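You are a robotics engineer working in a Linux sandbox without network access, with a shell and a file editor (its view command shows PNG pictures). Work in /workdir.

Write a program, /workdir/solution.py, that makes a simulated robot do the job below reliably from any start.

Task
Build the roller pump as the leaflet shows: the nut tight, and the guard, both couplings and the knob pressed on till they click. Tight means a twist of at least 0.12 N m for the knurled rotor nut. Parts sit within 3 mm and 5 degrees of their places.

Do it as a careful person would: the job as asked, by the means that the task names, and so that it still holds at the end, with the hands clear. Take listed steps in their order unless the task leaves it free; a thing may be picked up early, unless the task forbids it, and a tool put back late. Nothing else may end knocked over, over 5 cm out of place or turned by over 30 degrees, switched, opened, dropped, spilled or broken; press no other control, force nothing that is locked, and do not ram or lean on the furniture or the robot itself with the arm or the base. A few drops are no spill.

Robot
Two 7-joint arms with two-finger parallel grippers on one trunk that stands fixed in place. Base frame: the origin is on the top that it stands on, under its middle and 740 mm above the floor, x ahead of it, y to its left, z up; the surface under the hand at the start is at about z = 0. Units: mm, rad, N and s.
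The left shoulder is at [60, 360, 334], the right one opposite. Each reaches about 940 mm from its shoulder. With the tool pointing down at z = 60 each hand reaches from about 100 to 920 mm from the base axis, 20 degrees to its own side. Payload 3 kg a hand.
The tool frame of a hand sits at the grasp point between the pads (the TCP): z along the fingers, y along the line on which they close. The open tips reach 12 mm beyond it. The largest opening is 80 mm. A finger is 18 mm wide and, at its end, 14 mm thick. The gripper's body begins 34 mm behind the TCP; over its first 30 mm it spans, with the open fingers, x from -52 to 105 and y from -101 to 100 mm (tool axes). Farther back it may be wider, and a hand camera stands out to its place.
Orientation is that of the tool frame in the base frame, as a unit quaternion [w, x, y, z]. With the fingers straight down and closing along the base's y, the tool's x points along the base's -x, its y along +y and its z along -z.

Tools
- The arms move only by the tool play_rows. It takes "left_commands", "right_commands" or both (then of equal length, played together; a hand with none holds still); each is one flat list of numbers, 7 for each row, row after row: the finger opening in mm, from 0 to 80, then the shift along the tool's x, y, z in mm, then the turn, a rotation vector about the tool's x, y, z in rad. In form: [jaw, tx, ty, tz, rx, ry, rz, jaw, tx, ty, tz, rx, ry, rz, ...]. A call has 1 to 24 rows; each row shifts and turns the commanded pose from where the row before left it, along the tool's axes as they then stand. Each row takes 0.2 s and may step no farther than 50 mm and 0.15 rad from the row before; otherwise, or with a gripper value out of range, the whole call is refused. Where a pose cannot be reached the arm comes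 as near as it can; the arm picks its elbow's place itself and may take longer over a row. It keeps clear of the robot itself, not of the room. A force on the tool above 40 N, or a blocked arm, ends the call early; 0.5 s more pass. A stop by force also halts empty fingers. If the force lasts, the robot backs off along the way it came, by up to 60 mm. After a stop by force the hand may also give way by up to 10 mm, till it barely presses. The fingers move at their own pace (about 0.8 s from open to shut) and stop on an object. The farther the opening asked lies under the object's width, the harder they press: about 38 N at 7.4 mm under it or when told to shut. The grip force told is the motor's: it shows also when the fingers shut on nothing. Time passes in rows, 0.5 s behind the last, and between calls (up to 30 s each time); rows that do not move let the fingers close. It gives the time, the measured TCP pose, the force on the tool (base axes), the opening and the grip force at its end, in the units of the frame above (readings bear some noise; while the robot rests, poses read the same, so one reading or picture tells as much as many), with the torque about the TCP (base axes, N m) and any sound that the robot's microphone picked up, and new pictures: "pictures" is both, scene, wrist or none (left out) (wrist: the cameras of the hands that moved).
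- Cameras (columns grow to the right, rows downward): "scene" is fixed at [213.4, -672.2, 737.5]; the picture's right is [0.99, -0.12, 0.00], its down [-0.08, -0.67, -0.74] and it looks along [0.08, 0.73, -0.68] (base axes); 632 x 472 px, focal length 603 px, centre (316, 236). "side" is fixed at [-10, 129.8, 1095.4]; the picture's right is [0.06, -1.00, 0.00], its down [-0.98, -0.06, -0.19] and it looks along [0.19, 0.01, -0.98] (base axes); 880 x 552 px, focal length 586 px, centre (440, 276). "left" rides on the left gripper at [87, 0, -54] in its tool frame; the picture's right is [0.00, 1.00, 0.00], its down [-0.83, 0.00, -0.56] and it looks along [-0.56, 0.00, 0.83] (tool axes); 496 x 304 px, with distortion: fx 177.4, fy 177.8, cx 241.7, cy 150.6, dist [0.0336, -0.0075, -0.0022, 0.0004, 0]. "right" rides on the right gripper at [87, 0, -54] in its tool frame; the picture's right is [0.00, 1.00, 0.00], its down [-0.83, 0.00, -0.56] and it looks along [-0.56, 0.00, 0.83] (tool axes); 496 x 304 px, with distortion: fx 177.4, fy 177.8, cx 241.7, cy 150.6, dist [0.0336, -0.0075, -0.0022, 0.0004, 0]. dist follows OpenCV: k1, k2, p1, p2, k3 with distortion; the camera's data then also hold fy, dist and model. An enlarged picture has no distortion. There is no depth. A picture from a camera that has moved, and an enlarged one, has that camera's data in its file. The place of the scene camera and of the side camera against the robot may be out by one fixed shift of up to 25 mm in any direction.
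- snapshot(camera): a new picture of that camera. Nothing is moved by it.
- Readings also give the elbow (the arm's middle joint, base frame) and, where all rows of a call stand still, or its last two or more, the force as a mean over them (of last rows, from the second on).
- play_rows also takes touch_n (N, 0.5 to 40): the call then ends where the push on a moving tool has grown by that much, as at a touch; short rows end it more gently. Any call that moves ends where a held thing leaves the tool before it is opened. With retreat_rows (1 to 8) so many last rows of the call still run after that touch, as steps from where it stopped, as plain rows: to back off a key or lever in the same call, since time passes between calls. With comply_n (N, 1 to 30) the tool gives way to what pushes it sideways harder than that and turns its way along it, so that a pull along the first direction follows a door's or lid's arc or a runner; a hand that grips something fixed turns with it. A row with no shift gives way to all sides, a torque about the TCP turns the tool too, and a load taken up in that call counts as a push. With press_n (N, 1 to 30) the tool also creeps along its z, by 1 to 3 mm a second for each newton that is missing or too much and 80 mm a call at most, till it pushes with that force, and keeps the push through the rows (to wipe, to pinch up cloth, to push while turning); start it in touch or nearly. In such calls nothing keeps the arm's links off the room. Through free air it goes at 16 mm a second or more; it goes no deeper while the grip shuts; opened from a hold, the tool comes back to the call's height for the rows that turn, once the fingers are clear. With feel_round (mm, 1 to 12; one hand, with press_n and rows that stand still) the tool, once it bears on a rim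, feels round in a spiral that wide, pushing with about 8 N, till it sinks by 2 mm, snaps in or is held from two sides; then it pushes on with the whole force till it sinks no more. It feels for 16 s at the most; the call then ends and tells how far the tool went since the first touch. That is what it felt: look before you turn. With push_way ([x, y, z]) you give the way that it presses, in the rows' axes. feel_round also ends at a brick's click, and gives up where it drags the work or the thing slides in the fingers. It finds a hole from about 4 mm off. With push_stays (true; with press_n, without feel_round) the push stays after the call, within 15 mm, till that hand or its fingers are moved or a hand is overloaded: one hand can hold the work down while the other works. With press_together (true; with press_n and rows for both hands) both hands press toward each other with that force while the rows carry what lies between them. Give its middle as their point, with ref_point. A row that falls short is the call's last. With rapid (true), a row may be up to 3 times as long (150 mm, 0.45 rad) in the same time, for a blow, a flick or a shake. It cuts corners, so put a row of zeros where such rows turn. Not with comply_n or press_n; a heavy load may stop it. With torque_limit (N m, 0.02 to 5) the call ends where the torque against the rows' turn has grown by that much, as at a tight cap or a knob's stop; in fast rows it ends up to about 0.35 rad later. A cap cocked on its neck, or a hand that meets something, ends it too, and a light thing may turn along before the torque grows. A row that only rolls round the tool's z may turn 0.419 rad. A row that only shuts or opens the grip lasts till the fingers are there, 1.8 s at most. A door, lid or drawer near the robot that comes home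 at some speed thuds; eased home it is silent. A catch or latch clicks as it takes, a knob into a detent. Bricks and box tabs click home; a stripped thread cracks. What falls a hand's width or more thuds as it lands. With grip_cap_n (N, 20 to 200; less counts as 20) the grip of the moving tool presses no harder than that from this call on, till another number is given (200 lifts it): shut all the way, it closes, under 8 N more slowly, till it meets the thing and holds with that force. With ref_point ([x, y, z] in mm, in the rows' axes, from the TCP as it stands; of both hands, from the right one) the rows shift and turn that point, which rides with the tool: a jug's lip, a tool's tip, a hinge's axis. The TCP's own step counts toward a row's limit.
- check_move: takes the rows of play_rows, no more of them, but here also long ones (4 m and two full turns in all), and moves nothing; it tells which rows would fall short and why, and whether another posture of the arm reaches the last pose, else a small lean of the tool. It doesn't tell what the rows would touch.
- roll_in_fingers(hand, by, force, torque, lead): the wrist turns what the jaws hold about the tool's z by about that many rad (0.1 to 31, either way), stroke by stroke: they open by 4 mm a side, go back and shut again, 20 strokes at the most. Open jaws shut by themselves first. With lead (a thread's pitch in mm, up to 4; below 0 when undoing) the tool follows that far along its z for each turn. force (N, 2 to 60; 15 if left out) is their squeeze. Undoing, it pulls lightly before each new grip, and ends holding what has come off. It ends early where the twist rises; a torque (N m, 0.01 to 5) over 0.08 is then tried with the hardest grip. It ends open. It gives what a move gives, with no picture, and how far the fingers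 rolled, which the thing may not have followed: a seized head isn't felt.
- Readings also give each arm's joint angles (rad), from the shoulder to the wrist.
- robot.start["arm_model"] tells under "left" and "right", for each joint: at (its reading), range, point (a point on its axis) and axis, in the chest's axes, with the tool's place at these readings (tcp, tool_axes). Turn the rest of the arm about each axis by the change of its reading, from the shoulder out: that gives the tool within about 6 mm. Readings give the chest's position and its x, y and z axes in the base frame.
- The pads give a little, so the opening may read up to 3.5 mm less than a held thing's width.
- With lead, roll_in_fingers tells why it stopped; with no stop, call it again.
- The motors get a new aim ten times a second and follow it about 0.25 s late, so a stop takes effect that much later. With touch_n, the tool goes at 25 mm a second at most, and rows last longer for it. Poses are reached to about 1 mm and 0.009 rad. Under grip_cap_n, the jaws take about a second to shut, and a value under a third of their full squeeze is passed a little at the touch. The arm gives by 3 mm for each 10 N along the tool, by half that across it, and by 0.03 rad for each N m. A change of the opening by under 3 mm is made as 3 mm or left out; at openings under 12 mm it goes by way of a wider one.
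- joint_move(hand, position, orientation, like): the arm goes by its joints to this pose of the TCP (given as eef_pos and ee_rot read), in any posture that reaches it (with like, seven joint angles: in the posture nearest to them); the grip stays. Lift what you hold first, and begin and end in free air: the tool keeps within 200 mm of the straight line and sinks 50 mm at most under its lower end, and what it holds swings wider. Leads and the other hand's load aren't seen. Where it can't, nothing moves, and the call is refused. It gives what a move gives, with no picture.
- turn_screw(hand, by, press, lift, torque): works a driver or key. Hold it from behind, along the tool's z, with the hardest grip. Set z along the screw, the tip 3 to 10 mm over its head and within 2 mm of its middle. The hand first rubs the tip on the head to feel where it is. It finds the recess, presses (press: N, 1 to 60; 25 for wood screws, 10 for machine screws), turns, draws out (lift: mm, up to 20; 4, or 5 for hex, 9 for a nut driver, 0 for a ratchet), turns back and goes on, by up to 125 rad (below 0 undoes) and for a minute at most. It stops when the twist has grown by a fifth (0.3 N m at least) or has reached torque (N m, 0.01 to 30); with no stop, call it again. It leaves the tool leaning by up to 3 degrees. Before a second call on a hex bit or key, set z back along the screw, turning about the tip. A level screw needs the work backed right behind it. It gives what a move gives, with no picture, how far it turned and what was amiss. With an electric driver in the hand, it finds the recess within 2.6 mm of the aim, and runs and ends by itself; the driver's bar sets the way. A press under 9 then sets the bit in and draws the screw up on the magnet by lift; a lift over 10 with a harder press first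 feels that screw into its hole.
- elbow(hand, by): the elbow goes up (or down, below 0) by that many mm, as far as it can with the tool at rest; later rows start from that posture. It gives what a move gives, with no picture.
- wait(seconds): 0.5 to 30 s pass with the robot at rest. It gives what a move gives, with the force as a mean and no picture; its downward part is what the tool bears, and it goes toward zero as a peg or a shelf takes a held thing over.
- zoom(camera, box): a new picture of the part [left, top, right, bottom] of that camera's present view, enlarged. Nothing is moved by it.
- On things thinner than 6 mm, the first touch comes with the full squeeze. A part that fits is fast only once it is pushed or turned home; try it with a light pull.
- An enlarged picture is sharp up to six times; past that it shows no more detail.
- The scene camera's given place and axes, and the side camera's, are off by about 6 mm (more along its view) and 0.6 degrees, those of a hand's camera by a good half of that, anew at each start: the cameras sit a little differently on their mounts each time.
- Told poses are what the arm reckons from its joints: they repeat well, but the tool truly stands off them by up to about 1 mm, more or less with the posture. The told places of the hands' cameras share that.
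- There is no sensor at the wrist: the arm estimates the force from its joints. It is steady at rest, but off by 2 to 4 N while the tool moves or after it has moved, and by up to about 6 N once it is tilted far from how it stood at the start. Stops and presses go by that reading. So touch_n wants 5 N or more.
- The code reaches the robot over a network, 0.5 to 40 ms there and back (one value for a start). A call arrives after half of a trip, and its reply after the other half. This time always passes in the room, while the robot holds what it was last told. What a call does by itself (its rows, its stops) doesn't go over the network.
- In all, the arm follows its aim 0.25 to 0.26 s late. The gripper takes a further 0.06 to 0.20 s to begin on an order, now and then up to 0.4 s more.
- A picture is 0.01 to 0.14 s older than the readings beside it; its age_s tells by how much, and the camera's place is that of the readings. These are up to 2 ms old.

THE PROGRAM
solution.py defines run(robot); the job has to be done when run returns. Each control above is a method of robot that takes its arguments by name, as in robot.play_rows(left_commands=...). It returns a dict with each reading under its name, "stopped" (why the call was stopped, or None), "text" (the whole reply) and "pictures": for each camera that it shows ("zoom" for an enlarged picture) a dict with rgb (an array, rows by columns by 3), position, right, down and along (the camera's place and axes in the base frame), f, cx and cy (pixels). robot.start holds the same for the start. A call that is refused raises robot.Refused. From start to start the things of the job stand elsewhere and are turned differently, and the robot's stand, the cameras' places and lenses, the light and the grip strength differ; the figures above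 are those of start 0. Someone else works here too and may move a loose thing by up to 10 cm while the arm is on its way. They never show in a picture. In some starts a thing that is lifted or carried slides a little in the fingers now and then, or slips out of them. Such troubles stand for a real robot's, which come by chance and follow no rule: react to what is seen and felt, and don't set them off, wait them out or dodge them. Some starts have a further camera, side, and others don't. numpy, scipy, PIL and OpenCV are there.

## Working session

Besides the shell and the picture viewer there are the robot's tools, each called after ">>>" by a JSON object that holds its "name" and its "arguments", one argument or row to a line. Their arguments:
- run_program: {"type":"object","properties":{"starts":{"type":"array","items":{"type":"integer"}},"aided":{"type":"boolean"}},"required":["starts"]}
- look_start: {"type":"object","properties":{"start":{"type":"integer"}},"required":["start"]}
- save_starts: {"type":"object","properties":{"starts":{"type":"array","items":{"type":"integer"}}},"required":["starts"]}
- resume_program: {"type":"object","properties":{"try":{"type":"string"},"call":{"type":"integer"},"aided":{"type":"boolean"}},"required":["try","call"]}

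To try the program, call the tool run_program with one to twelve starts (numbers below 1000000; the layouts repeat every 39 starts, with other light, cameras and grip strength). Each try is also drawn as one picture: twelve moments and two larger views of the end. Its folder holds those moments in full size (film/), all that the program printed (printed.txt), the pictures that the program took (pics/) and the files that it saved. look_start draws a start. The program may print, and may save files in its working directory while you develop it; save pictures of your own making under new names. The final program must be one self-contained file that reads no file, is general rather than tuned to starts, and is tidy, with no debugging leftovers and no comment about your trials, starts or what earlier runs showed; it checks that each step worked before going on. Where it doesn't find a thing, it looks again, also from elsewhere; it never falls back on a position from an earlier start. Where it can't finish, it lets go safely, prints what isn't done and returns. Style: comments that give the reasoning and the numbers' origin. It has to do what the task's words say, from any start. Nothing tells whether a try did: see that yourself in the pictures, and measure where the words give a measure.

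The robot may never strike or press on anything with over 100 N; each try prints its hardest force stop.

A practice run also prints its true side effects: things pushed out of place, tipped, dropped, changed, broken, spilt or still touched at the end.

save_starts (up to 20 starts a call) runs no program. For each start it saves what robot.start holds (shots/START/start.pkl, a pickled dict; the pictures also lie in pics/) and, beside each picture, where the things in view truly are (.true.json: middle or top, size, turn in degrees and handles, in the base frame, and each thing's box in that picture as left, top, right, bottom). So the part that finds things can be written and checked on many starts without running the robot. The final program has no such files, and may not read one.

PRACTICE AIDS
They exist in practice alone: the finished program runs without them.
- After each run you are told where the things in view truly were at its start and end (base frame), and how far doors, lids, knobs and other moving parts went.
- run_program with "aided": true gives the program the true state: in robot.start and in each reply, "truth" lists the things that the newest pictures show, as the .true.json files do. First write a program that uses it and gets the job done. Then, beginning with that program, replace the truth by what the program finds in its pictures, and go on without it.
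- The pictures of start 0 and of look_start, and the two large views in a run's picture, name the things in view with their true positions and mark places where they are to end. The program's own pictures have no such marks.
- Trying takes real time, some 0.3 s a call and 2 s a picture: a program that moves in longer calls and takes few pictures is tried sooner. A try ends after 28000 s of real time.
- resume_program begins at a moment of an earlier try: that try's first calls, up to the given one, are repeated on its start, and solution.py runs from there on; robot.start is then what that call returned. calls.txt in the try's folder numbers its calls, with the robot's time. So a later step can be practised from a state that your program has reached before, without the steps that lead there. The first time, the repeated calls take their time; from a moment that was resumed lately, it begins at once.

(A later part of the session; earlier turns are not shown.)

```bash
cd /workdir && cat src/60_arm.py src/70_planning.py src/80_bench.py
```

```text
# ---------------------------------------------------------------------------------------------
# An arm with its hand and camera
# ---------------------------------------------------------------------------------------------

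DOWN = pose(axes=np.diag([-1.0, 1.0, -1.0]))  # fingers down, camera on the robot's side
TOUCH = 8.0  # N: twice what the force reading is off by in a move


def hand_pose(position, yaw=0.0, tilt=0.0):
    """A tool pose: fingers down, turned by yaw, then leaned so that the camera rises."""
    return shift(*position) @ turn(z=yaw) @ DOWN @ turn(y=tilt)


def picture_axes(picture):
    u, _, v = np.linalg.svd(np.column_stack([picture[k] for k in ("right", "down", "along")]))
    return u @ v


class Camera:
    """A hand camera. `told` is its given pose in the tool frame, `mount` the calibrated one."""

    def __init__(self, picture, tool):
        self.told = inverse(tool) @ pose(picture["position"], picture_axes(picture))
        self.mount = self.told.copy()
        self.matrix = np.array([[picture["f"], 0, picture["cx"]],
                                [0, picture.get("fy", picture["f"]), picture["cy"]], [0, 0, 1]])
        self.distortion = np.array(picture.get("dist", np.zeros(5)), float)
        self.size = np.array(picture["rgb"].shape[1::-1])

    def box_round(self, points):
        """The smallest box of the picture's shape, inside it, round points in the tool frame."""
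        local = apply(inverse(self.mount), points)
        local[:, 2] = np.maximum(local[:, 2], norm(local[:, :2]) / 2)  # keep the lens model valid
        pixels = cv2.projectPoints(local, np.zeros(3), np.zeros(3), self.matrix, self.distortion)
        low, high = pixels[0][:, 0].min(0), pixels[0][:, 0].max(0)
        half = self.size / 2 * np.clip(((high - low) / self.size).max(), 1 / 6, 1)  # sharp to 6 x
        middle = np.clip((low + high) / 2, half, self.size - half)
        return [int(round(edge)) for edge in (*(middle - half), *(middle + half))]


class Arm:
    def __init__(self, robot, side):
        self.robot, self.side, self.outward = robot, side, 1 if side == "left" else -1
        model = robot.start["arm_model"][side]
        self.shoulder = np.add(model["point"][0], robot.start["chest position"])
        # The last joint reads bearing minus yaw, or, in the mirrored arm, the opposite.
        self.wrist_middle = -np.sign(model["axis"][6][2]) * np.mean(model["range"][6])
        self.hold = pose()  # the pose of a carried part in the tool frame
        self.clicked = False
        self.note(robot.start)
        self.aim, self.jaw = self.tool, 80.0
        self.camera = Camera(robot.start["pictures"][side], self.tool)

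    def note(self, reply):
        self.reply = reply
        w, x, y, z = reply[f"{self.side}_ee_rot"]
        self.tool = pose(reply[f"{self.side}_eef_pos"], Rotation.from_quat([x, y, z, w]).as_matrix())
        self.width = reply[f"{self.side}_gripper_width"]
        self.force = np.array(reply.get(f"{self.side}_mean force", reply[f"{self.side}_force"]))
        self.joints = reply[f"{self.side}_joint angles"]
        self.clicked |= bool(re.search("heard:.*(snap|click)", reply.get("text", "")))

    def rows(self, path, jaw, step, swing):
        """Rows that lead through the poses of the path, in steps of at most so many mm and rad."""
        steps = [inverse(a) @ b for a, b in itertools.pairwise(between(self.aim, path, step, swing))]
        return [[jaw, *change[:3, 3], *rotation_vector(change)] for change in steps]

    def commands(self, rows):
        return {f"{self.side}_commands": [float(value) for row in rows for value in row]}

    def play(self, rows, **options):
        """Play rows, 24 to a call; returns why they were stopped, or None."""
        for first in range(0, len(rows), 24):
            self.note(self.robot.play_rows(**self.commands(rows[first:first + 24]),
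                                           pictures="none", **options))
            if self.reply["stopped"]:
                break
        return self.reply["stopped"]

    def still(self, count):
        return [[self.jaw, 0, 0, 0, 0, 0, 0]] * count

    def move(self, *path, jaw=None, step=40.0, swing=0.14, rest=0, **options):
        """Go through the poses; returns why the move was stopped, or None."""
        self.jaw = self.jaw if jaw is None else jaw
        stopped = self.play(self.rows(path, self.jaw, step, swing) + self.still(rest), **options)
        # The aim carries over from call to call, unless the arm was stopped or fell short.
        self.aim = self.tool if stopped or not self.is_at(path[-1], 2.5) else path[-1]
        return stopped

    def ease(self, goal, step=4.0):
        """Go gently near things, stopping at a touch; returns whether the move was stopped.

        The drives stop up to 0.7 mm short, and by the same while they keep their direction, so
        the hand aims off by as much as it missed last time.
        """
        return self.move(shift(*self.aim[:3, 3] - self.tool[:3, 3]) @ goal, step=step, swing=0.05,
                         touch_n=TOUCH)

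    def set_jaw(self, jaw):
        self.jaw = jaw
        self.play(self.still(1))

    def press(self, force, seconds, **options):
        """Push straight down with that force, then ease off."""
        self.play(self.still(int(seconds * 5)), press_n=force,
                  push_way=[float(value) for value in -self.tool[2, :3]], **options)
        pushed = self.tool
        # The aim is left as far below the tool as the arm gives, 0.3 mm for each newton.
        self.aim = pushed if self.reply["stopped"] else shift(z=-0.3 * self.force[2]) @ pushed
        self.move(pushed)

    def roll(self, angle, torque):
        """Screw on what the fingers hold, by that angle or up to that twist; they end open."""
        self.note(self.robot.roll_in_fingers(hand=self.side, by=angle, torque=torque, lead=1))
        self.aim, self.jaw = self.tool, self.width

    def is_at(self, goal, within):
        error = inverse(goal) @ self.tool
        return norm(error[:3, 3]) < within and norm(rotation_vector(error)) < within / 60

    def reaches(self, path, jaw=None):
        """Whether the arm can go through these poses, clear of the robot itself."""
        rows = self.rows(path, self.jaw if jaw is None else jaw, 1000, 3)
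        try:
            return "fall short" not in self.robot.check_move(**self.commands(rows))["text"]
        except self.robot.Refused:
            return False

    @property
    def twisted(self):
        """Whether the upper arm or the forearm has rolled round so far that little is in reach."""
        return max(abs(self.joints[2]), abs(self.joints[4])) > 1.5

    def untwist(self, goal):
        """Go to a high pose by the joints, ending with the elbow up and the forearm straight."""
        self.move(shift(z=max(goal[2, 3] - self.aim[2, 3], 0)) @ self.aim)
        x, y, z, w = Rotation.from_matrix(goal[:3, :3]).as_quat().tolist()
        try:
            self.note(self.robot.joint_move(
                hand=self.side, position=goal[:3, 3].tolist(), orientation=[w, x, y, z],
                like=[float(self.polar(goal)[1]), 0, 0, 2.2, 0, 1.0, float(self.polar(goal)[2])]))
            self.aim = goal if self.is_at(goal, 2.5) else self.tool
        except self.robot.Refused as refusal:
            print(f"The {self.side} arm could not change its posture: {refusal}")

    def polar(self, tool):
        """A tool pose's distance and bearing from the shoulder, and the wrist's turn in it."""
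        level = tool[:2, 3] - self.shoulder[:2]
        bearing = np.arctan2(level[1], level[0])
        yaw = np.arctan2(-tool[0, 1], tool[1, 1])
        return norm(level), bearing, self.wrist_middle + wrap(bearing - yaw - self.wrist_middle)

    def way(self, start, goal, height):
        """Poses that lead to the goal: up, round the shoulder at that height, and down again.

        The hand turns the way that keeps the wrist within its range.
        """
        ends = np.array([[*self.polar(end), max(end[2, 3], height)] for end in (start, goal)])
        _, sweep, twist, _ = ends[1] - ends[0]
        yaw = sweep - twist
        rest = rotation_vector(inverse(turn(z=yaw) @ start) @ goal)
        path = []
        for share in np.linspace(0, 1, 2 + int(max(abs(sweep) / 0.45, abs(yaw) / 1.5))):
            radius, bearing, _, z = ends[0] + share * (ends[1] - ends[0])
            axes = turn(z=share * yaw) @ start @ turn(*share * rest)
            level = self.shoulder[:2] + radius * np.array([np.cos(bearing), np.sin(bearing)])
            level[0] = min(level[0], max(start[0, 3], goal[0, 3], 380))  # short of the leaflet
            path.append(pose((*level, z), axes[:3, :3]))
        return path[int(start[2, 3] >= height):] + [goal] * int(goal[2, 3] < height)

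    def look(self, points):
        """An enlarged picture of the region round these points (base frame)."""
        box = self.camera.box_round(apply(inverse(self.tool), points))
        picture = self.robot.zoom(camera=self.side, box=box)["pictures"]["zoom"]
        # A picture's axes are told ten times as finely as the tool's own.
        tool = pose(self.tool[:3, 3], picture_axes(picture) @ self.camera.told[:3, :3].T)
        view = View(picture, tool, self.camera, [(fingers(self.width), tool)])
        DUMP(self, view, picture)  #DEV
        return view


def fingers(width):
    """The fingers in the tool frame, as far as they hide things from the camera."""
    parts = []
    for side in (-1, 1):
        parts.append(block(9.5, 7.5, -9.5, 12.5, at=(0, side * (width / 2 + 7.3))))
        parts.append(block(12, 12, -38, -9.5, at=(0, side * (width / 2 + 16))))
    return parts


def ball(centre, radius):
    """Six points that stand for a ball, for framing a picture."""
    return np.asarray(centre, float) + radius * np.vstack([np.eye(3), -np.eye(3)])



# ---------------------------------------------------------------------------------------------
# Choosing poses and ways. check_move knows the robot but not the room, so the room is checked
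# here, with the hand as a cluster of balls.
# ---------------------------------------------------------------------------------------------

FINGER_BALLS = 40  # the first so many of the hand's balls are the fingers
SHOULDER_HOUSINGS = [([post(115, 270, 400)], shift(60, y)) for y in (-360, 360)]


def hand_balls(opening):
    """Rows of x, y, z (tool frame) and radius; all but the fingers have 2 mm to spare."""
    half = opening / 2
    tips = [(x, side * (half + y), z, 4)
            for side in (-1, 1) for x in (-5, 0, 5) for y in (4, 10) for z in (8, 2, -4)]
    stems = [(0, side * (half + y), z, 12) for side in (-1, 1) for y, z in ((14, -16), (17, -29))]
    body = [(x, y, z, 22) for x in (-11, 11) for y in np.linspace(-82, 82, 9) for z in (-57, -83)]
    camera = [(92, 0, -62, 22), (62, 0, -80, 20), (-40, -12, -69, 18), (-40, 12, -69, 18)]
    flange = [(0, 0, -130, 48), (0, 0, -170, 55), (0, 0, -215, 62), (0, 0, -255, 62)]
    return np.array(tips + stems + body + camera + flange, float)


def wrists(arm, tools):
    """Where the forearm ends: 207 mm behind the TCP, and 88 mm aside towards the elbow."""
    axes = tools[:, :3, 2]
    behind = tools[:, :3, 3] - 207 * axes
    aside = arm.shoulder + 250 * UP - behind
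    aside -= axes * (aside * axes).sum(1, keepdims=True)
    return behind + 88 * aside / norm(aside)[:, None]


def clearance(arm, tools, opening, scene, load=()):
    """For each tool pose, the least gap from the hand and its load (points) to the scene."""
    tools = np.asarray(tools)
    balls = np.vstack([hand_balls(opening), np.pad(np.reshape(load, (-1, 3)), ((0, 0), (0, 1)))])
    centres = np.concatenate([apply_each(tools, balls[:, :3]), wrists(arm, tools)[:, None]], 1)
    radii = np.append(balls[:, 3], 68)
    gaps = gap(scene, centres) - radii
    bulky = np.flatnonzero(radii > 12)  # fingers and load are meant to come down to the table
    return np.minimum(gaps.min(1), (centres[:, bulky, 2] - radii[bulky]).min(1))


def awkwardness(arm, tools):
    """A guess at how hard each pose is for the arm, to try the likely ones first; 0 is easy."""
    tools = np.asarray(tools)
    # Folded, the arm brings its wrist to 200 mm from the shoulder; stretched, to 720 mm.
    stretch = norm(wrists(arm, tools) - arm.shoulder)
    cost = np.maximum(280 - stretch, 0) / 25 + np.maximum(stretch - 640, 0) / 20
    cost[(stretch < 198) | (stretch > 730)] = np.inf
    twist = np.array([arm.polar(tool)[2] - arm.wrist_middle for tool in tools])
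    cost += 0.04 * twist ** 2 + 6 * np.maximum(np.abs(twist) - 2.4, 0)
    balls = hand_balls(40)[FINGER_BALLS:]
    gaps = gap(ROBOT + SHOULDER_HOUSINGS, apply_each(tools, balls[:, :3])) - balls[:, 3]
    return cost + np.maximum(40 - gaps.min(1), 0) / 12


def ranked(arm, tools, opening, scene, load=(), extra=0.0):
    """(cost, index) of the tool poses that touch nothing and may be in reach, easiest first."""
    costs = awkwardness(arm, tools) + extra
    likely = np.flatnonzero(costs < 14)
    if len(likely) == 0:
        return []
    gaps = clearance(arm, np.asarray(tools)[likely], opening, scene, load)
    costs = costs[likely] + 6 / np.maximum(gaps, 1)
    return sorted((cost, index) for cost, index, room in zip(costs, likely, gaps) if room > 1)


def route(arm, start, goal, opening, scene, load=()):
    """The lowest way to the goal that stays clear, or None. Low, a slipped part won't fall far."""
    scene = [*scene, ([block(2000, 2000, 0, 45)], pose())]  # loose things may be anywhere
    wanted = min(14, clearance(arm, [start, goal], opening, scene, load).min() - 1)
    for height in (0, 130, 170, 220, 300, 400):
        path = arm.way(start, goal, height)
        if clearance(arm, between(start, path, 15, 0.15), opening, scene, load).min() > wanted:
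            return path
    return None



# ---------------------------------------------------------------------------------------------
# The bench: both arms, and what is known of the table
# ---------------------------------------------------------------------------------------------

class Unfinished(Exception):
    """The job can't be carried on; the text says why."""


# Places (x, y on the arm's own side) from which a camera looks straight down from 510 mm. The
# first shows the whole work area; the others show what the pump or the fingers hid from there.
LOOKOUTS = [(430, 230), (370, -20), (440, 470), (500, 120)]
PARTS = [rotor, roller, plate, nut, cassette, guard, knob, inlet, outlet]


def parking(arm):
    """A pose out at the arm's side, high over the table, where the other arm can pass it."""
    return hand_pose((210, arm.outward * 760, 420), arm.outward * 1.2)


class Bench:
    def __init__(self, robot):
        self.robot = robot
        self.arms = [Arm(robot, side) for side in ("left", "right")]
        self.busy = None  # the arm that is at work
        self.fixed = []  # the leaflets
        self.base = {}  # the base's pose as each arm reckons it; they differ by a millimetre
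        self.loose = []  # things on the table
        self.doubted = []  # sightings that a closer look did not bear out
        self.carried = None  # the plan for the part that is in the fingers
        self.floor = grid(*WORK_AREA, 10, 0)
        self.bare = None  # for each point of that grid, how far round it the table is bare
        self.built = [Thing(base, pose())]  # the pump so far, placed in the base's frame

    def part_of_pump(self, kind):
        return next(thing for thing in self.built if thing.kind is kind)

    def scene(self, arm, *without):
        """All that could be touched or hide something, as a list of (solids, pose)."""
        scene = list(self.fixed)
        if arm in self.base:
            scene += [(thing.kind.solids, self.base[arm] @ thing.place)
                      for thing in self.built if thing not in without]
        return scene + [(thing.kind.solids, thing.place)
                        for thing in self.loose if thing not in without]

    def table(self, arm):
        """The table's height as this arm reckons it."""
        return self.base[arm][2, 3] - DECK

    def go(self, arm, goal, jaw=None, load=(), insist=False):
        """Travel through free air; returns whether the hand arrived."""
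        opening = arm.width if jaw is None else max(jaw, arm.width)
        path = route(arm, arm.aim, goal, opening, self.scene(arm), load)
        if path and arm.reaches(path, opening):
            if arm.move(*path, jaw=jaw, rest=1):
                return False
            # Rows are steps from the aim, which is known only to a degree or so after a stop.
            return arm.is_at(goal, 2.5) or not arm.move(goal, rest=1) and arm.is_at(goal, 4)
        if insist:
            note('   go: insisting', arm.side, bool(path), goal[:3, 3], arm.joints)  #DEV
            arm.untwist(parking(arm))
            return self.go(arm, goal, jaw, load)
        return False

    def use(self, arm):
        """Swing the other arm out of the way, and give this one a posture with room to move."""
        self.busy = arm
        for each in self.arms:
            if each.twisted or each is not arm and not (
                    each.is_at(parking(each), 10) or self.go(each, parking(each))):
                note('   untwist', each.side, each.joints)  #DEV
                each.untwist(parking(each))

    def overlook(self, arm, lookout):
        """Go to a lookout; returns the whole view and four enlarged quarters, or nothing."""
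        x, y = lookout[0], arm.outward * lookout[1]
        if not self.go(arm, hand_pose((x, y, 420), tilt=0.65), jaw=80):
            return []
        views = [arm.look(ball((x, y, 0), 900))]
        for ahead, aside in itertools.product((120, 420), (y - 170, y + 170)):
            corners = grid((ahead - 160, aside - 200), (ahead + 160, aside + 200), 80, 0)
            views.append(arm.look(corners.reshape(-1, 3)))
        return views

    def survey(self):
        """Find the leaflets and the base, calibrate both cameras on it, then find the parts."""
        TAG[0] = 'survey'  #DEV
        views = [view for arm in self.arms for view in self.overlook(arm, LOOKOUTS[0])]
        self.fixed = [(LEAFLET, place) for place in find_leaflets(views[::5])]
        views = [view for k, view in enumerate(views) if k % 5]
        for arm, lookout in itertools.product(self.arms, LOOKOUTS[1:]):
            found = sightings([base], views, self.fixed + ROBOT, DECK)
            if found and found[0].score > 0.55:
                break
            self.use(arm)
            views += self.overlook(arm, lookout)[1:]
        else:
            raise Unfinished("the pump's base was not found")
        self.base = {arm: found[0].place for arm in self.arms}
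        for arm in self.arms:
            self.use(arm)
            self.calibrate(arm)
        self.take_stock(views)

    def take_stock(self, views):
        """Find the parts that are still to be fitted, and the bare places, in these views."""
        arm, fitted = self.arms[0], [thing.kind for thing in self.built]
        self.loose = []
        scene = self.scene(arm) + ROBOT
        wanted = [kind for kind in PARTS if fitted.count(kind) < (len(PINS) if kind is roller else 1)]
        self.loose = sightings(wanted, views, scene)
        wood = np.zeros(self.floor.shape[:2], bool)
        for view in views:
            seen = shows(view, self.floor.reshape(-1, 3), scene).reshape(wood.shape)
            wood |= seen & (view.sample(colours(view, scene)["not wood"], view.project(self.floor)) == 0)
        self.bare = 10 * cv2.distanceTransform(np.pad(np.uint8(wood), 1), cv2.DIST_L2, 5)[1:-1, 1:-1]
        note('loose', *[f'{t.kind.name[:3]}{t.middle[0]:.0f},{t.middle[1]:.0f}' + ('L' if is_lying(t) else 'U' if lean(t.place) > 2 else '') + f':{t.score:.2f}' for t in self.loose])  #DEV

    def doubts(self, thing):
        """How often this sighting has already come to nothing."""
        return sum(other.kind is thing.kind and norm(other.middle - thing.middle) < 10
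                   for other in self.doubted)

    def seek(self, kind):
        """The likeliest loose part of a kind. While there is none or a doubtful one, look again."""
        def best():
            return max((thing for thing in self.loose if thing.kind is kind),
                       key=lambda thing: thing.score * 0.5 ** self.doubts(thing), default=None)

        views = []
        for lookout in LOOKOUTS:
            if best() and not self.doubts(best()):
                break
            TAG[0] = 'seek'  #DEV
            for arm in self.arms:
                self.use(arm)
                views += self.overlook(arm, lookout)[1:]
            self.take_stock(views)
        if not best():
            raise Unfinished(f"no {kind.name} was found")
        return best()

    def calibrate(self, arm):
        """Find how the hand's camera truly sits, from views of the base's ring from all round.

        An error of the mount turns with the hand while the base stays put, which tells the two
        apart; the leaning views do so for the error along the tool.
        """
        TAG[0] = 'calibrate'  #DEV
        place, views = self.base[arm], []
        stud = place[:3, 3]
        bearing = np.arctan2(*(stud - arm.shoulder)[1::-1])
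        for k, twist in enumerate(np.linspace(-2.1, 2.1, 6) + arm.wrist_middle):
            choices = list(itertools.product((0, -0.3, 0.3), (-0.3, 0, 0.3, 0.6)))
            # The ring lies 100 mm beyond the finger tips, a little towards the camera.
            tools = [hand_pose(stud, bearing - twist + yaw, tilt) @ shift(-25, 0, -110)
                     for yaw, tilt in choices]
            liking = [abs(yaw) + 3 * abs(tilt - (0.6 if k % 2 else -0.3)) for yaw, tilt in choices]
            for _, index in ranked(arm, tools, 80, self.scene(arm), extra=liking)[:5]:
                if self.go(arm, tools[index], jaw=80):
                    views.append(arm.look(ball(apply(place, (22, 0, 5)), 80)))
                    break
        if len(views) < 3:
            raise Unfinished(f"the {arm.side} camera could not be brought over the base")
        seen = [fit(BASE, slide(BASE, place, view, 14), [view], (5, 5, 5, 0, 0, 0.05), 3)
                for view in views]
        system = np.vstack([np.hstack([np.eye(3), -view.pose[:3, :3]]) for view in views])
        offsets = np.concatenate([each[:3, 3] - stud for each in seen])
        error = np.linalg.solve(system.T @ system + 0.01 * np.eye(6), system.T @ offsets)
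        arm.camera.mount = arm.camera.mount @ shift(*error[3:])
        self.base[arm] = fit(BASE, shift(*error[:3]) @ place, views, (2, 2, 2, 0.003, 0.003, 0.03),
                             2.5, mount_freedom=(2, 2, 2, 0.01, 0.01, 0.01))
        note('calibrated', arm.side, len(views), 'first', error, 'mount', (inverse(arm.camera.told) @ arm.camera.mount)[:3, 3], np.degrees(rotation_vector(inverse(arm.camera.told) @ arm.camera.mount)), 'base', self.base[arm][:3, 3], np.degrees(heading(self.base[arm])), [round(support(BASE, self.base[arm], [view]), 2) for view in views])  #DEV
```

```bash
cd /workdir && cat src/85_grips.py src/87_handling.py src/90_fitting.py src/95_job.py
```

```text
# ---------------------------------------------------------------------------------------------
# Grips
# ---------------------------------------------------------------------------------------------

ROUND = np.arange(24) * np.pi / 12
SQUARE, EITHER_WAY = ROUND[::6], ROUND[::12]
SPARE = 12.0  # the jaws come this much wider than the part
RELEASE = 4.0  # and let go this much wider, since there is little room on the pump
TILTS = (-0.45, -0.25, 0, 0.3, 0.55, 0.7, 0.85)  # beyond these, camera or hand meets the table


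@dataclass
class Pinch:
    """Two opposite faces of a part that the pads can take."""
    width: float
    span: tuple  # the heights between which the pads may lie
    yaws: np.ndarray  # the hand's turns against the part
    at: tuple = (0, 0)
    cost: float = 0.0


PINCHES = {
    rotor: [Pinch(13.8, (10, 26), SQUARE), Pinch(48, (1.4, 8), SQUARE, cost=1)],
    roller: [Pinch(20, (3, 15), ROUND)],
    plate: [Pinch(48, (1.4, 6.6), SQUARE)],
    nut: [Pinch(24, (3, 14), ROUND)],
    # By the block, either way across, or by the wall above the hose.
    cassette: [Pinch(52, (24, 39), EITHER_WAY, (60, 0)),
               Pinch(32, (29, 39), EITHER_WAY + QUARTER, (58, 0), 1),
               *(Pinch(6, (29, 39), EITHER_WAY + QUARTER + a, 45 * np.array([np.cos(a), np.sin(a)]), 3)
                 for a in ROUND[4:21:2])],
    guard: [Pinch(36, (10, 23), ROUND)],
    knob: [Pinch(26, (3, 15), ROUND)],
    # Leaning pads reach 13 mm below their middle, so they take a coupling by its body's top.
    inlet: [Pinch(17, (3, 22), ROUND)],
    outlet: [Pinch(17, (3, 22), ROUND)]}


@dataclass(eq=False)
class Grip:
    """A tool pose in the frame of a part, the width between the pads, and how little it's liked."""
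    tool: np.ndarray
    width: float
    cost: float

    def holds(self, arm):
        """Whether the jaws stand at the part's width, less the millimetre that the pads give."""
        return abs(arm.width - self.width + 1) < 2.5


def grip_pose(point, yaw, tilt):
    """The tool pose that has the pads over the point, and their lowest corner level with it.

    A pad is taken as a square of 18 mm, with its middle 3 mm beyond the TCP.
    """
    return shift(z=9 * (np.cos(tilt) + abs(np.sin(tilt)))) @ hand_pose(point, yaw, tilt) @ shift(z=-3)


def is_lying(thing):
    return 0.5 < lean(thing.place) < 2.6


def grips_for(thing, tilts):
    """All ways to take the thing as it rests, with the jaws level and the hand at these tilts."""
    floor = apply(thing.place, thing.kind.hull)[:, 2].min() - 0.7
    grips = []
    for pinch in PINCHES[thing.kind]:
        ends = apply(thing.place, [(*pinch.at, z) for z in pinch.span])
        point = *ends.mean(0)[:2], max(ends[:, 2].min() - 9 * is_lying(thing), floor + 1.4)
        for yaw, tilt in itertools.product(pinch.yaws, tilts):
            x, y, z = (thing.place @ turn(z=yaw))[:3, 1]
            if abs(z) < 0.1:
                tool = inverse(thing.place) @ grip_pose(point, np.arctan2(-x, y), tilt)
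                grips.append(Grip(tool, pinch.width, pinch.cost + abs(tilt)))
    return grips


def hover(tool):
    """Where the camera has a clear view of what the fingers would take at this pose."""
    return shift(z=35) @ tool @ shift(z=-45)


# ---------------------------------------------------------------------------------------------
# Taking things up and putting them down
# ---------------------------------------------------------------------------------------------

class Mishap(Exception):
    """One try at a step went wrong; it may be tried again."""


LIFT = 60.0  # a carried part's foot passes over the tallest loose part, the 49 mm cassette
TIP_OVER = 1.28  # from one end of TILTS to the other; let go there, a part falls the last 17 degrees


@dataclass
class Plan:
    cost: float
    arm: Arm
    thing: Thing
    grip: Grip
    goal: np.ndarray  # the part's pose where it is let go


def unseen(arm, tool, kind, place, scene):
    """The share of a part that the scene hides from the hand's camera."""
    eye = apply(tool, arm.camera.mount[:3, 3])
    return hidden_by(scene, apply(place, kind.hull[::7]), eye).mean()


class Handling(Bench):
    def options(self, arm, thing, grips, goals_for):
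        """Plans for bringing the thing to a goal that touch nothing, easiest first.

        `goals_for(arm, grip)` gives the poses in which the thing may end, and a cost for each.
        """
        plans, scene, kind = [], self.scene(arm, thing), thing.kind
        for width in {grip.width for grip in grips}:
            alike = [grip for grip in grips if grip.width == width]
            picks = ranked(arm, [thing.place @ grip.tool for grip in alike], width + SPARE,
                           self.scene(arm), extra=[grip.cost for grip in alike])
            for cost, i in picks[:20]:
                grip = alike[i]
                goals, costs = goals_for(arm, grip)
                cost += 5 * unseen(arm, thing.place @ grip.tool, kind, thing.place, scene)
                cost += arm is not self.busy
                for more, j in ranked(arm, goals @ grip.tool, width + RELEASE, scene, extra=costs)[:3]:
                    more += 3 * unseen(arm, goals[j] @ grip.tool, kind, goals[j], scene)
                    plans.append(Plan(cost + more, arm, thing, grip, goals[j]))
        return sorted(plans, key=lambda plan: plan.cost)

    def approach(self, plan):
        """Poses that lead to the plan's grip without touching anything, or None."""
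        arm, opening = plan.arm, plan.grip.width + SPARE
        take = plan.thing.place @ plan.grip.tool
        down = [hover(take), shift(z=35) @ take, take]
        there = route(arm, arm.aim, down[0], opening, self.scene(arm))
        room = clearance(arm, between(down[0], down[1:], 12, 1), opening, self.scene(arm)).min()
        return [*there, *down[1:]] if there and room > 1 else None

    def first_feasible(self, plans, height):
        """The first plan that the arm can carry out, coming down on the goal from that height."""
        hopeless = []
        for plan in plans:
            arm, grip, opening = plan.arm, plan.grip, plan.grip.width + SPARE
            if grip in hopeless:
                continue
            there = self.approach(plan)
            if not (there and arm.reaches(there, opening)):
                hopeless.append(grip)
                continue
            lifted, put = shift(z=LIFT) @ there[-1], plan.goal @ grip.tool
            over = route(arm, lifted, shift(z=height) @ put, opening, self.scene(arm, plan.thing),
                         apply(inverse(grip.tool), plan.thing.kind.hull))
            if over and arm.reaches([*there, lifted, *over, put], opening):
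                note('  plan', arm.side, [p is plan for p in plans].index(True), len(plans), plan.cost, plan.thing.middle, plan.goal[:3, 3], grip.width, grip.cost, np.pi - lean(put))  #DEV
                return plan
        return None

    def choose(self, thing, grips, goals_for, height):
        """A plan for either arm, or None. What is in reach depends on the posture it starts in."""
        options = [self.options(arm, thing, grips, goals_for) for arm in self.arms]
        for plans in sorted(filter(None, options), key=lambda plans: plans[0].cost):
            arm = plans[0].arm
            self.use(arm)
            plan = self.first_feasible(plans[:12], height)
            if not plan:
                arm.untwist(parking(arm))
                plan = self.first_feasible(plans[:60], height)
            if plan:
                return plan
        note('  no plan', [[round(float(p.cost), 1) for p in plans[:3]] for plans in options])  #DEV
        return None

    def pick(self, plan):
        """Take the thing up; its pose in the tool frame is left in the arm's `hold`."""
        arm, thing, grip, kind = plan.arm, plan.thing, plan.grip, plan.thing.kind
        if not self.go(arm, hover(thing.place @ grip.tool), jaw=grip.width + SPARE, insist=True):
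            raise Mishap(f"the {kind.name} could not be reached")
        scene = self.scene(arm, thing)
        TAG[0] = 'pick ' + kind.name; STATE['place'] = thing.place  #DEV
        views = [arm.look(ball(thing.middle, kind.radius + 16))]
        seen = settle(kind, thing.place, views[0], 6, scene)
        note('  hover', seen.middle - thing.middle, seen.score)  #DEV
        if seen.score < 0.45:
            self.doubted.append(thing)
            raise Mishap(f"the {kind.name} is not where it was seen")
        thing.place = seen.place
        take = thing.place @ grip.tool
        arm.move(shift(z=35) @ take)
        if arm.ease(shift(z=12) @ take) or arm.ease(take) and not arm.is_at(take, 2):
            raise Mishap(f"the hand met something on its way to the {kind.name}")
        STATE['place'] = thing.place  #DEV
        views.append(arm.look(ball(thing.middle, kind.radius + 12)))
        turns = 0.03 if kind.period or is_lying(thing) else 0
        place = fit(kind.solids, thing.place, views, (1, 1, 1, 0, 0, turns), 1.5, scene,
                    about=shift(*thing.middle))
        note('  down', place[:3, 3] - thing.place[:3, 3], [round(support(kind.solids, place, [v], scene), 2) for v in views], (inverse(take) @ arm.tool)[:3, 3])  #DEV
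        arm.set_jaw(0)
        note('  gripped', arm.width)  #DEV
        if not grip.holds(arm):
            arm.set_jaw(grip.width + SPARE)
            raise Mishap(f"the fingers did not close on the {kind.name}")
        # The pads bring the part to their middle, and its faces in line with theirs.
        askew = inverse(arm.tool) @ place @ grip.tool
        arm.hold = (shift(askew[0, 3], 0, askew[2, 3]) @ turn(y=rotation_vector(askew)[1])
                    @ inverse(grip.tool))
        self.loose.remove(thing)
        self.carried = plan
        arm.move(shift(z=LIFT) @ arm.aim, step=20)
        self.feel()

    def feel(self):
        """Make sure that the carried part is still between the fingers."""
        plan = self.carried
        if not plan.grip.holds(plan.arm) or "left the tool" in (plan.arm.reply["stopped"] or ""):
            self.carried = None
            raise Mishap(f"the {plan.thing.kind.name} slipped out of the fingers")

    def carry(self, place):
        """Bring the carried part to that pose, through free air."""
        arm, kind = self.carried.arm, self.carried.thing.kind
        arrived = self.go(arm, place @ inverse(arm.hold), load=apply(arm.hold, kind.hull), insist=True)
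        self.feel()
        if not arrived:
            raise Mishap(f"the {kind.name} could not be carried to its place")

    def lower(self, place, step):
        """Ease the carried part to that pose; returns whether it got there without a touch."""
        arm = self.carried.arm
        stopped = arm.ease(place @ inverse(arm.hold), step)
        self.feel()
        return not stopped

    def let_go(self):
        """Open the fingers a little and draw back till the camera sees the whole part."""
        arm, width = self.carried.arm, self.carried.grip.width
        self.carried = None
        arm.set_jaw(width + RELEASE)
        arm.move(shift(z=35) @ arm.aim, step=15)
        arm.move(arm.aim @ shift(z=-30), jaw=min(width + 30, 80), rest=3)

    def spots(self, arm, thing, tipped):
        """Poses for a part, turned as `tipped` is, on bare table in easy reach; and their costs."""
        kind = thing.kind
        points = self.floor.reshape(-1, 3)
        room = np.minimum(self.bare.ravel(), gap(self.scene(arm, thing), points + 4 * UP))
        room -= kind.radius
        # The hand is 200 mm wide and, at a low grip, lower than the pump.
        from_pump = gap([(BASE, self.base[arm])], points + 4 * UP)
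        reach = norm(points[:, :2] - arm.shoulder[:2])
        costs = (np.maximum(60 - room, 0) / 10 + np.maximum(130 - from_pump, 0) / 40
                 + np.maximum(np.abs(reach - 450) - 100, 0) / 30 + norm(points - thing.middle) / 300)
        costs[(room < 15) | (norm(points - thing.middle) < 40)] = np.inf
        best = np.argsort(costs)[:12:3]
        hull = apply(pose(axes=tipped[:3, :3]), kind.hull)
        rest = pose((0, 0, 0.7 - hull[:, 2].min() + self.table(arm)), tipped[:3, :3])
        return (np.array([shift(*points[i]) @ turn(z=yaw) @ rest for i in best for yaw in ROUND[::2]]),
                np.repeat(costs[best], 12))

    def put_down(self, goal):
        """Set the carried part on the table at that pose."""
        kind = self.carried.thing.kind
        self.carry(shift(z=LIFT) @ goal)
        if self.lower(shift(z=12) @ goal, 4):
            self.lower(shift(z=-1) @ goal, 1.5)
        self.let_go()
        self.loose.append(Thing(kind, goal))

    def fetch(self, thing):
        """Move a part to where it can be taken properly; one that has fallen over is tipped up."""
        def tipped(grip):
            tool = thing.place @ grip.tool
            tilt = np.arcsin(tool[2, 0])
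            return tool @ turn(y=-np.copysign(TIP_OVER, tilt)) @ inverse(grip.tool)

        grips = [grip for grip in grips_for(thing, (TILTS[0], TILTS[-1]))
                 if lean(tipped(grip)) < lean(thing.place) - 1]
        plan = self.choose(thing, grips, lambda arm, grip: self.spots(arm, thing, tipped(grip)), LIFT)
        spots = {arm: self.spots(arm, thing, thing.place) for arm in self.arms}
        moved_only = not plan
        plan = plan or self.choose(thing, grips_for(thing, TILTS), lambda arm, _: spots[arm], LIFT)
        if not plan:
            self.doubted.append(thing)
            raise Mishap(f"no hand can get at the {thing.kind.name}")
        self.pick(plan)
        self.put_down(plan.goal)
        if not moved_only:
            self.loose = []  # it has fallen the last bit, so it has to be looked for

    def free_hands(self):
        """After a mishap: rise clear, and put a part that is still held on the table."""
        arm = self.busy
        arm.move(shift(z=LIFT) @ arm.aim, step=10)
        if self.carried:
            self.feel()
            thing, grip = self.carried.thing, self.carried.grip
            goals, costs = self.spots(arm, thing, thing.place)
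            for _, index in ranked(arm, goals @ grip.tool, grip.width + RELEASE, self.scene(arm), extra=costs)[:1]:
                self.put_down(goals[index])


# ---------------------------------------------------------------------------------------------
# Setting a part on the pump
# ---------------------------------------------------------------------------------------------

@dataclass(eq=False)
class Step:
    kind: Kind
    host: Kind  # the part that it goes on
    seat: tuple  # where it ends, in the host's frame
    gates: tuple  # heights over the seat at which it has to be in line with a pin or a rim
    clicks: bool = False


STEPS = [Step(rotor, base, (0, 0, 1.5), (46.7, 23.5)),
         *(Step(roller, rotor, (*pin, 8), (24.7,)) for pin in PINS),
         Step(plate, rotor, (0, 0, 26.6), (20.1, 6.1)),
         Step(nut, plate, (0, 0, 7), (13.1,)),
         Step(cassette, base, (0, 0, 0), (50, 6)),
         Step(guard, cassette, (0, 0, 33.8), (5.7,), True),
         Step(knob, base, (*KNOB_SHAFT, 2), (11.5,), True),
         Step(outlet, cassette, (*PORTS[outlet.name], 40.4), (8.4,), True),
         Step(inlet, cassette, (*PORTS[inlet.name], 40.4), (8.4,), True)]
OVER_GATE = 18.0  # a carry ends this far up, in case the part has slid down in the fingers
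TWIST = 0.2  # N m for the nut: the 0.12 asked for, and a margin for the wrist's estimate


def refit(solids, place, view, freedom, jumps, scene, about=None):
    """Fit a shape that is most likely where it was, but may have made one of the jumps."""
    near = fit(solids, place, [view], freedom, 1.5, scene, about)
    far = best_of(solids, place, jumps, view, 0.5, scene)
    far = fit(solids, far, [view], freedom, 1.5, scene, about)
    scores = [support(solids, each, [view], scene) for each in (near, far)]
    return (far, scores[1]) if scores[1] > scores[0] + 0.1 else (near, scores[0])


class Fitting:
    """The carried part on its way from over the pump to its seat."""

    def __init__(self, job, step):
        self.job, self.arm, self.step, self.kind = job, job.carried.arm, step, step.kind
        self.host = job.part_of_pump(step.host)
        self.host_place = job.base[self.arm] @ self.host.place
        self.seat = inverse(self.host_place) @ job.carried.goal

    def over(self, height):
        return shift(z=height) @ self.host_place @ self.seat

    @property
    def height(self):
        """How far the part is over its seat, if it hasn't moved in the fingers."""
        return (inverse(self.over(0)) @ self.arm.tool @ self.arm.hold)[2, 3]

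    def measure(self):
        """See in one picture how the part sits in the fingers and how its host stands."""
        arm, kind, host = self.arm, self.kind, self.host.kind
        TAG[0] = 'gate ' + kind.name; STATE['place'] = self.host_place; STATE['hold'] = arm.hold  #DEV
        view = arm.look(np.vstack([apply(arm.tool @ arm.hold, 1.15 * kind.hull),
                                   ball(self.over(0)[:3, 3], 30)]))
        others = self.job.scene(arm, self.host)
        # One picture tells distance poorly, so the part is taken to slide only by its weight:
        # downwards, and round the line between the pads.
        pads = view.tool @ shift(z=3)
        jumps = [shift(z=-drop) @ pads @ turn(y=swing) @ inverse(pads)
                 for drop in np.arange(-2, 12, 0.5) for swing in np.arange(-0.3, 0.31, 0.02)]
        held, score = refit(kind.solids, view.tool @ arm.hold, view, (0.4, 0.3, 0.4, 0.005, 0.01, 0.005),
                            jumps, [*others, (host.solids, self.host_place)], pads)
        others.append((kind.solids, held))
        # The rotor has some play on its shaft, and the plate turns with it.
        play = 0.1 if host in (rotor, plate) else 0.005
        jumps = [self.host_place @ turn(z=yaw) @ inverse(self.host_place)
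                 for yaw in np.linspace(-2 * play, 2 * play, 21)]
        seen, host_score = refit(host.solids, self.host_place, view, (0.7, 0.7, 0.3, 0, 0, play / 2), jumps, others)
        note('  measure', round(self.height, 1), 'held', (inverse(view.tool) @ held)[:3, 3] - arm.hold[:3, 3], np.degrees(rotation_vector(inverse(view.tool) @ held @ inverse(arm.hold)))[1], score, 'host', seen[:3, 3] - self.host_place[:3, 3], np.degrees(heading(inverse(self.host_place) @ seen)), host_score)  #DEV
        arm.hold, self.host_place = inverse(view.tool) @ held, seen

    def pass_gate(self, gate):
        """Bring the part's hole over the pin, or its rim over the other, and a little way down."""
        for _ in range(3):
            self.job.lower(self.over(gate + 6), 4)
            self.measure()
            self.job.lower(self.over(gate + 2.5), 2)
            self.job.lower(self.over(max(gate - 5, 0)), 1.5)
            note('  passed', gate, (inverse(self.over(0)) @ self.arm.tool @ self.arm.hold)[:3, 3], self.arm.force)  #DEV
            if self.step.clicks or self.height < gate - 2:
                return
            self.arm.press(8, 1, feel_round=2)
            if self.height < gate - 2:
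                return
        raise Mishap(f"the {self.kind.name} did not go on")

    def press_home(self):
        """Push the part down on to its seat; a push fit as hard as it takes to click."""
        for force in (15, 23, 30) if self.step.clicks else (8,):
            self.arm.press(force, 3)
            note('  pressed', force, (inverse(self.over(0)) @ self.arm.tool @ self.arm.hold)[:3, 3], self.arm.force)  #DEV
            if self.arm.clicked:
                return
        if self.step.clicks:
            raise Mishap(f"the {self.kind.name} did not click")

    def tighten(self):
        """Run the nut down its 6 mm of thread, 1 mm a turn, till the wrist feels it tight."""
        arm = self.arm
        for _ in range(6):
            arm.roll(25, TWIST)
            note('  rolled', (inverse(self.over(0)) @ arm.tool @ arm.hold)[:3, 3], arm.width, arm.reply[arm.side + '_moment'])  #DEV
            if "torque asked" in (arm.reply["stopped"] or ""):
                return True
        return False

    def run(self):
        job, arm, step, kind = self.job, self.arm, self.step, self.kind
        job.carry(self.over(step.gates[0] + OVER_GATE))
        self.measure()
        arm.clicked = False
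        for gate in step.gates:
            self.pass_gate(gate)
        job.lower(self.over(0), 2)
        self.press_home()
        tight = kind is not nut or self.tighten()
        job.let_go()
        TAG[0] = 'check ' + kind.name; STATE['place'] = self.over(0)  #DEV
        view = arm.look(ball(self.over(kind.height / 2)[:3, 3], kind.radius + 20))
        place, score = refit(kind.solids, self.over(0), view, (0.3, 0.3, 2, 0, 0, 0.05 if kind.period else 0),
                             [shift(z=z) for z in np.arange(-3, step.gates[0], 0.5)], job.scene(arm))
        note('  check', (inverse(self.over(0)) @ place)[:3, 3], score, tight)  #DEV
        if self.host.kind is rotor:
            self.host.place = inverse(job.base[arm]) @ self.host_place
        job.built.append(Thing(kind, self.host.place @ self.seat))


# ---------------------------------------------------------------------------------------------
# The job
# ---------------------------------------------------------------------------------------------

class Job(Handling):
    def seats(self, arm, grip, step):
        """The poses in which the step's part may end, and a cost for a hand that leans there."""
        seat = self.base[arm] @ self.part_of_pump(step.host).place @ shift(*step.seat)
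        yaws = np.arange(0, WHOLE - 0.01, step.kind.period) if step.kind.period else ROUND
        return (np.array([seat @ turn(z=yaw) for yaw in yaws]),
                2 * (np.pi - lean(seat @ grip.tool)) ** 2)

    def direct_plan(self, thing, step):
        """A plan that brings the part straight to its seat, or None.

        The hand stays upright, but for a lying coupling: that it stands up on the way.
        """
        if is_lying(thing) and thing.kind in (inlet, outlet):
            grips = grips_for(thing, TILTS)
        elif lean(thing.place) < 0.2:
            grips = grips_for(thing, [0])
        else:
            return None
        return self.choose(thing, grips, lambda arm, grip: self.seats(arm, grip, step),
                           step.gates[0] + OVER_GATE)

    def carry_out(self, step):
        for _ in range(8):
            try:
                note(step.kind.name)  #DEV
                thing = self.seek(step.kind)
                plan = self.direct_plan(thing, step)
                if plan:
                    self.pick(plan)
                    return Fitting(self, step).run()
                self.fetch(thing)
            except Mishap as mishap:
                print(f"Trying again: {mishap}.")
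                note('  MISHAP', mishap)  #DEV
                self.recover()
        raise Unfinished(f"the {step.kind.name} could not be fitted")

    def recover(self):
        for _ in range(3):
            try:
                self.free_hands()
                break
            except Mishap as mishap:
                note('  MISHAP', mishap)  #DEV
        self.loose = []  # anything may have moved, so all is looked for again


def run(robot):
    robot = Proxy(robot)  #DEV
    job = Job(robot)
    try:
        job.survey()
        for step in STEPS:
            CHECKPOINT(job, STEPS.index(step))  #DEV
            job.carry_out(step)
    except Unfinished as reason:
        print(reason)
    job.use(None)
```

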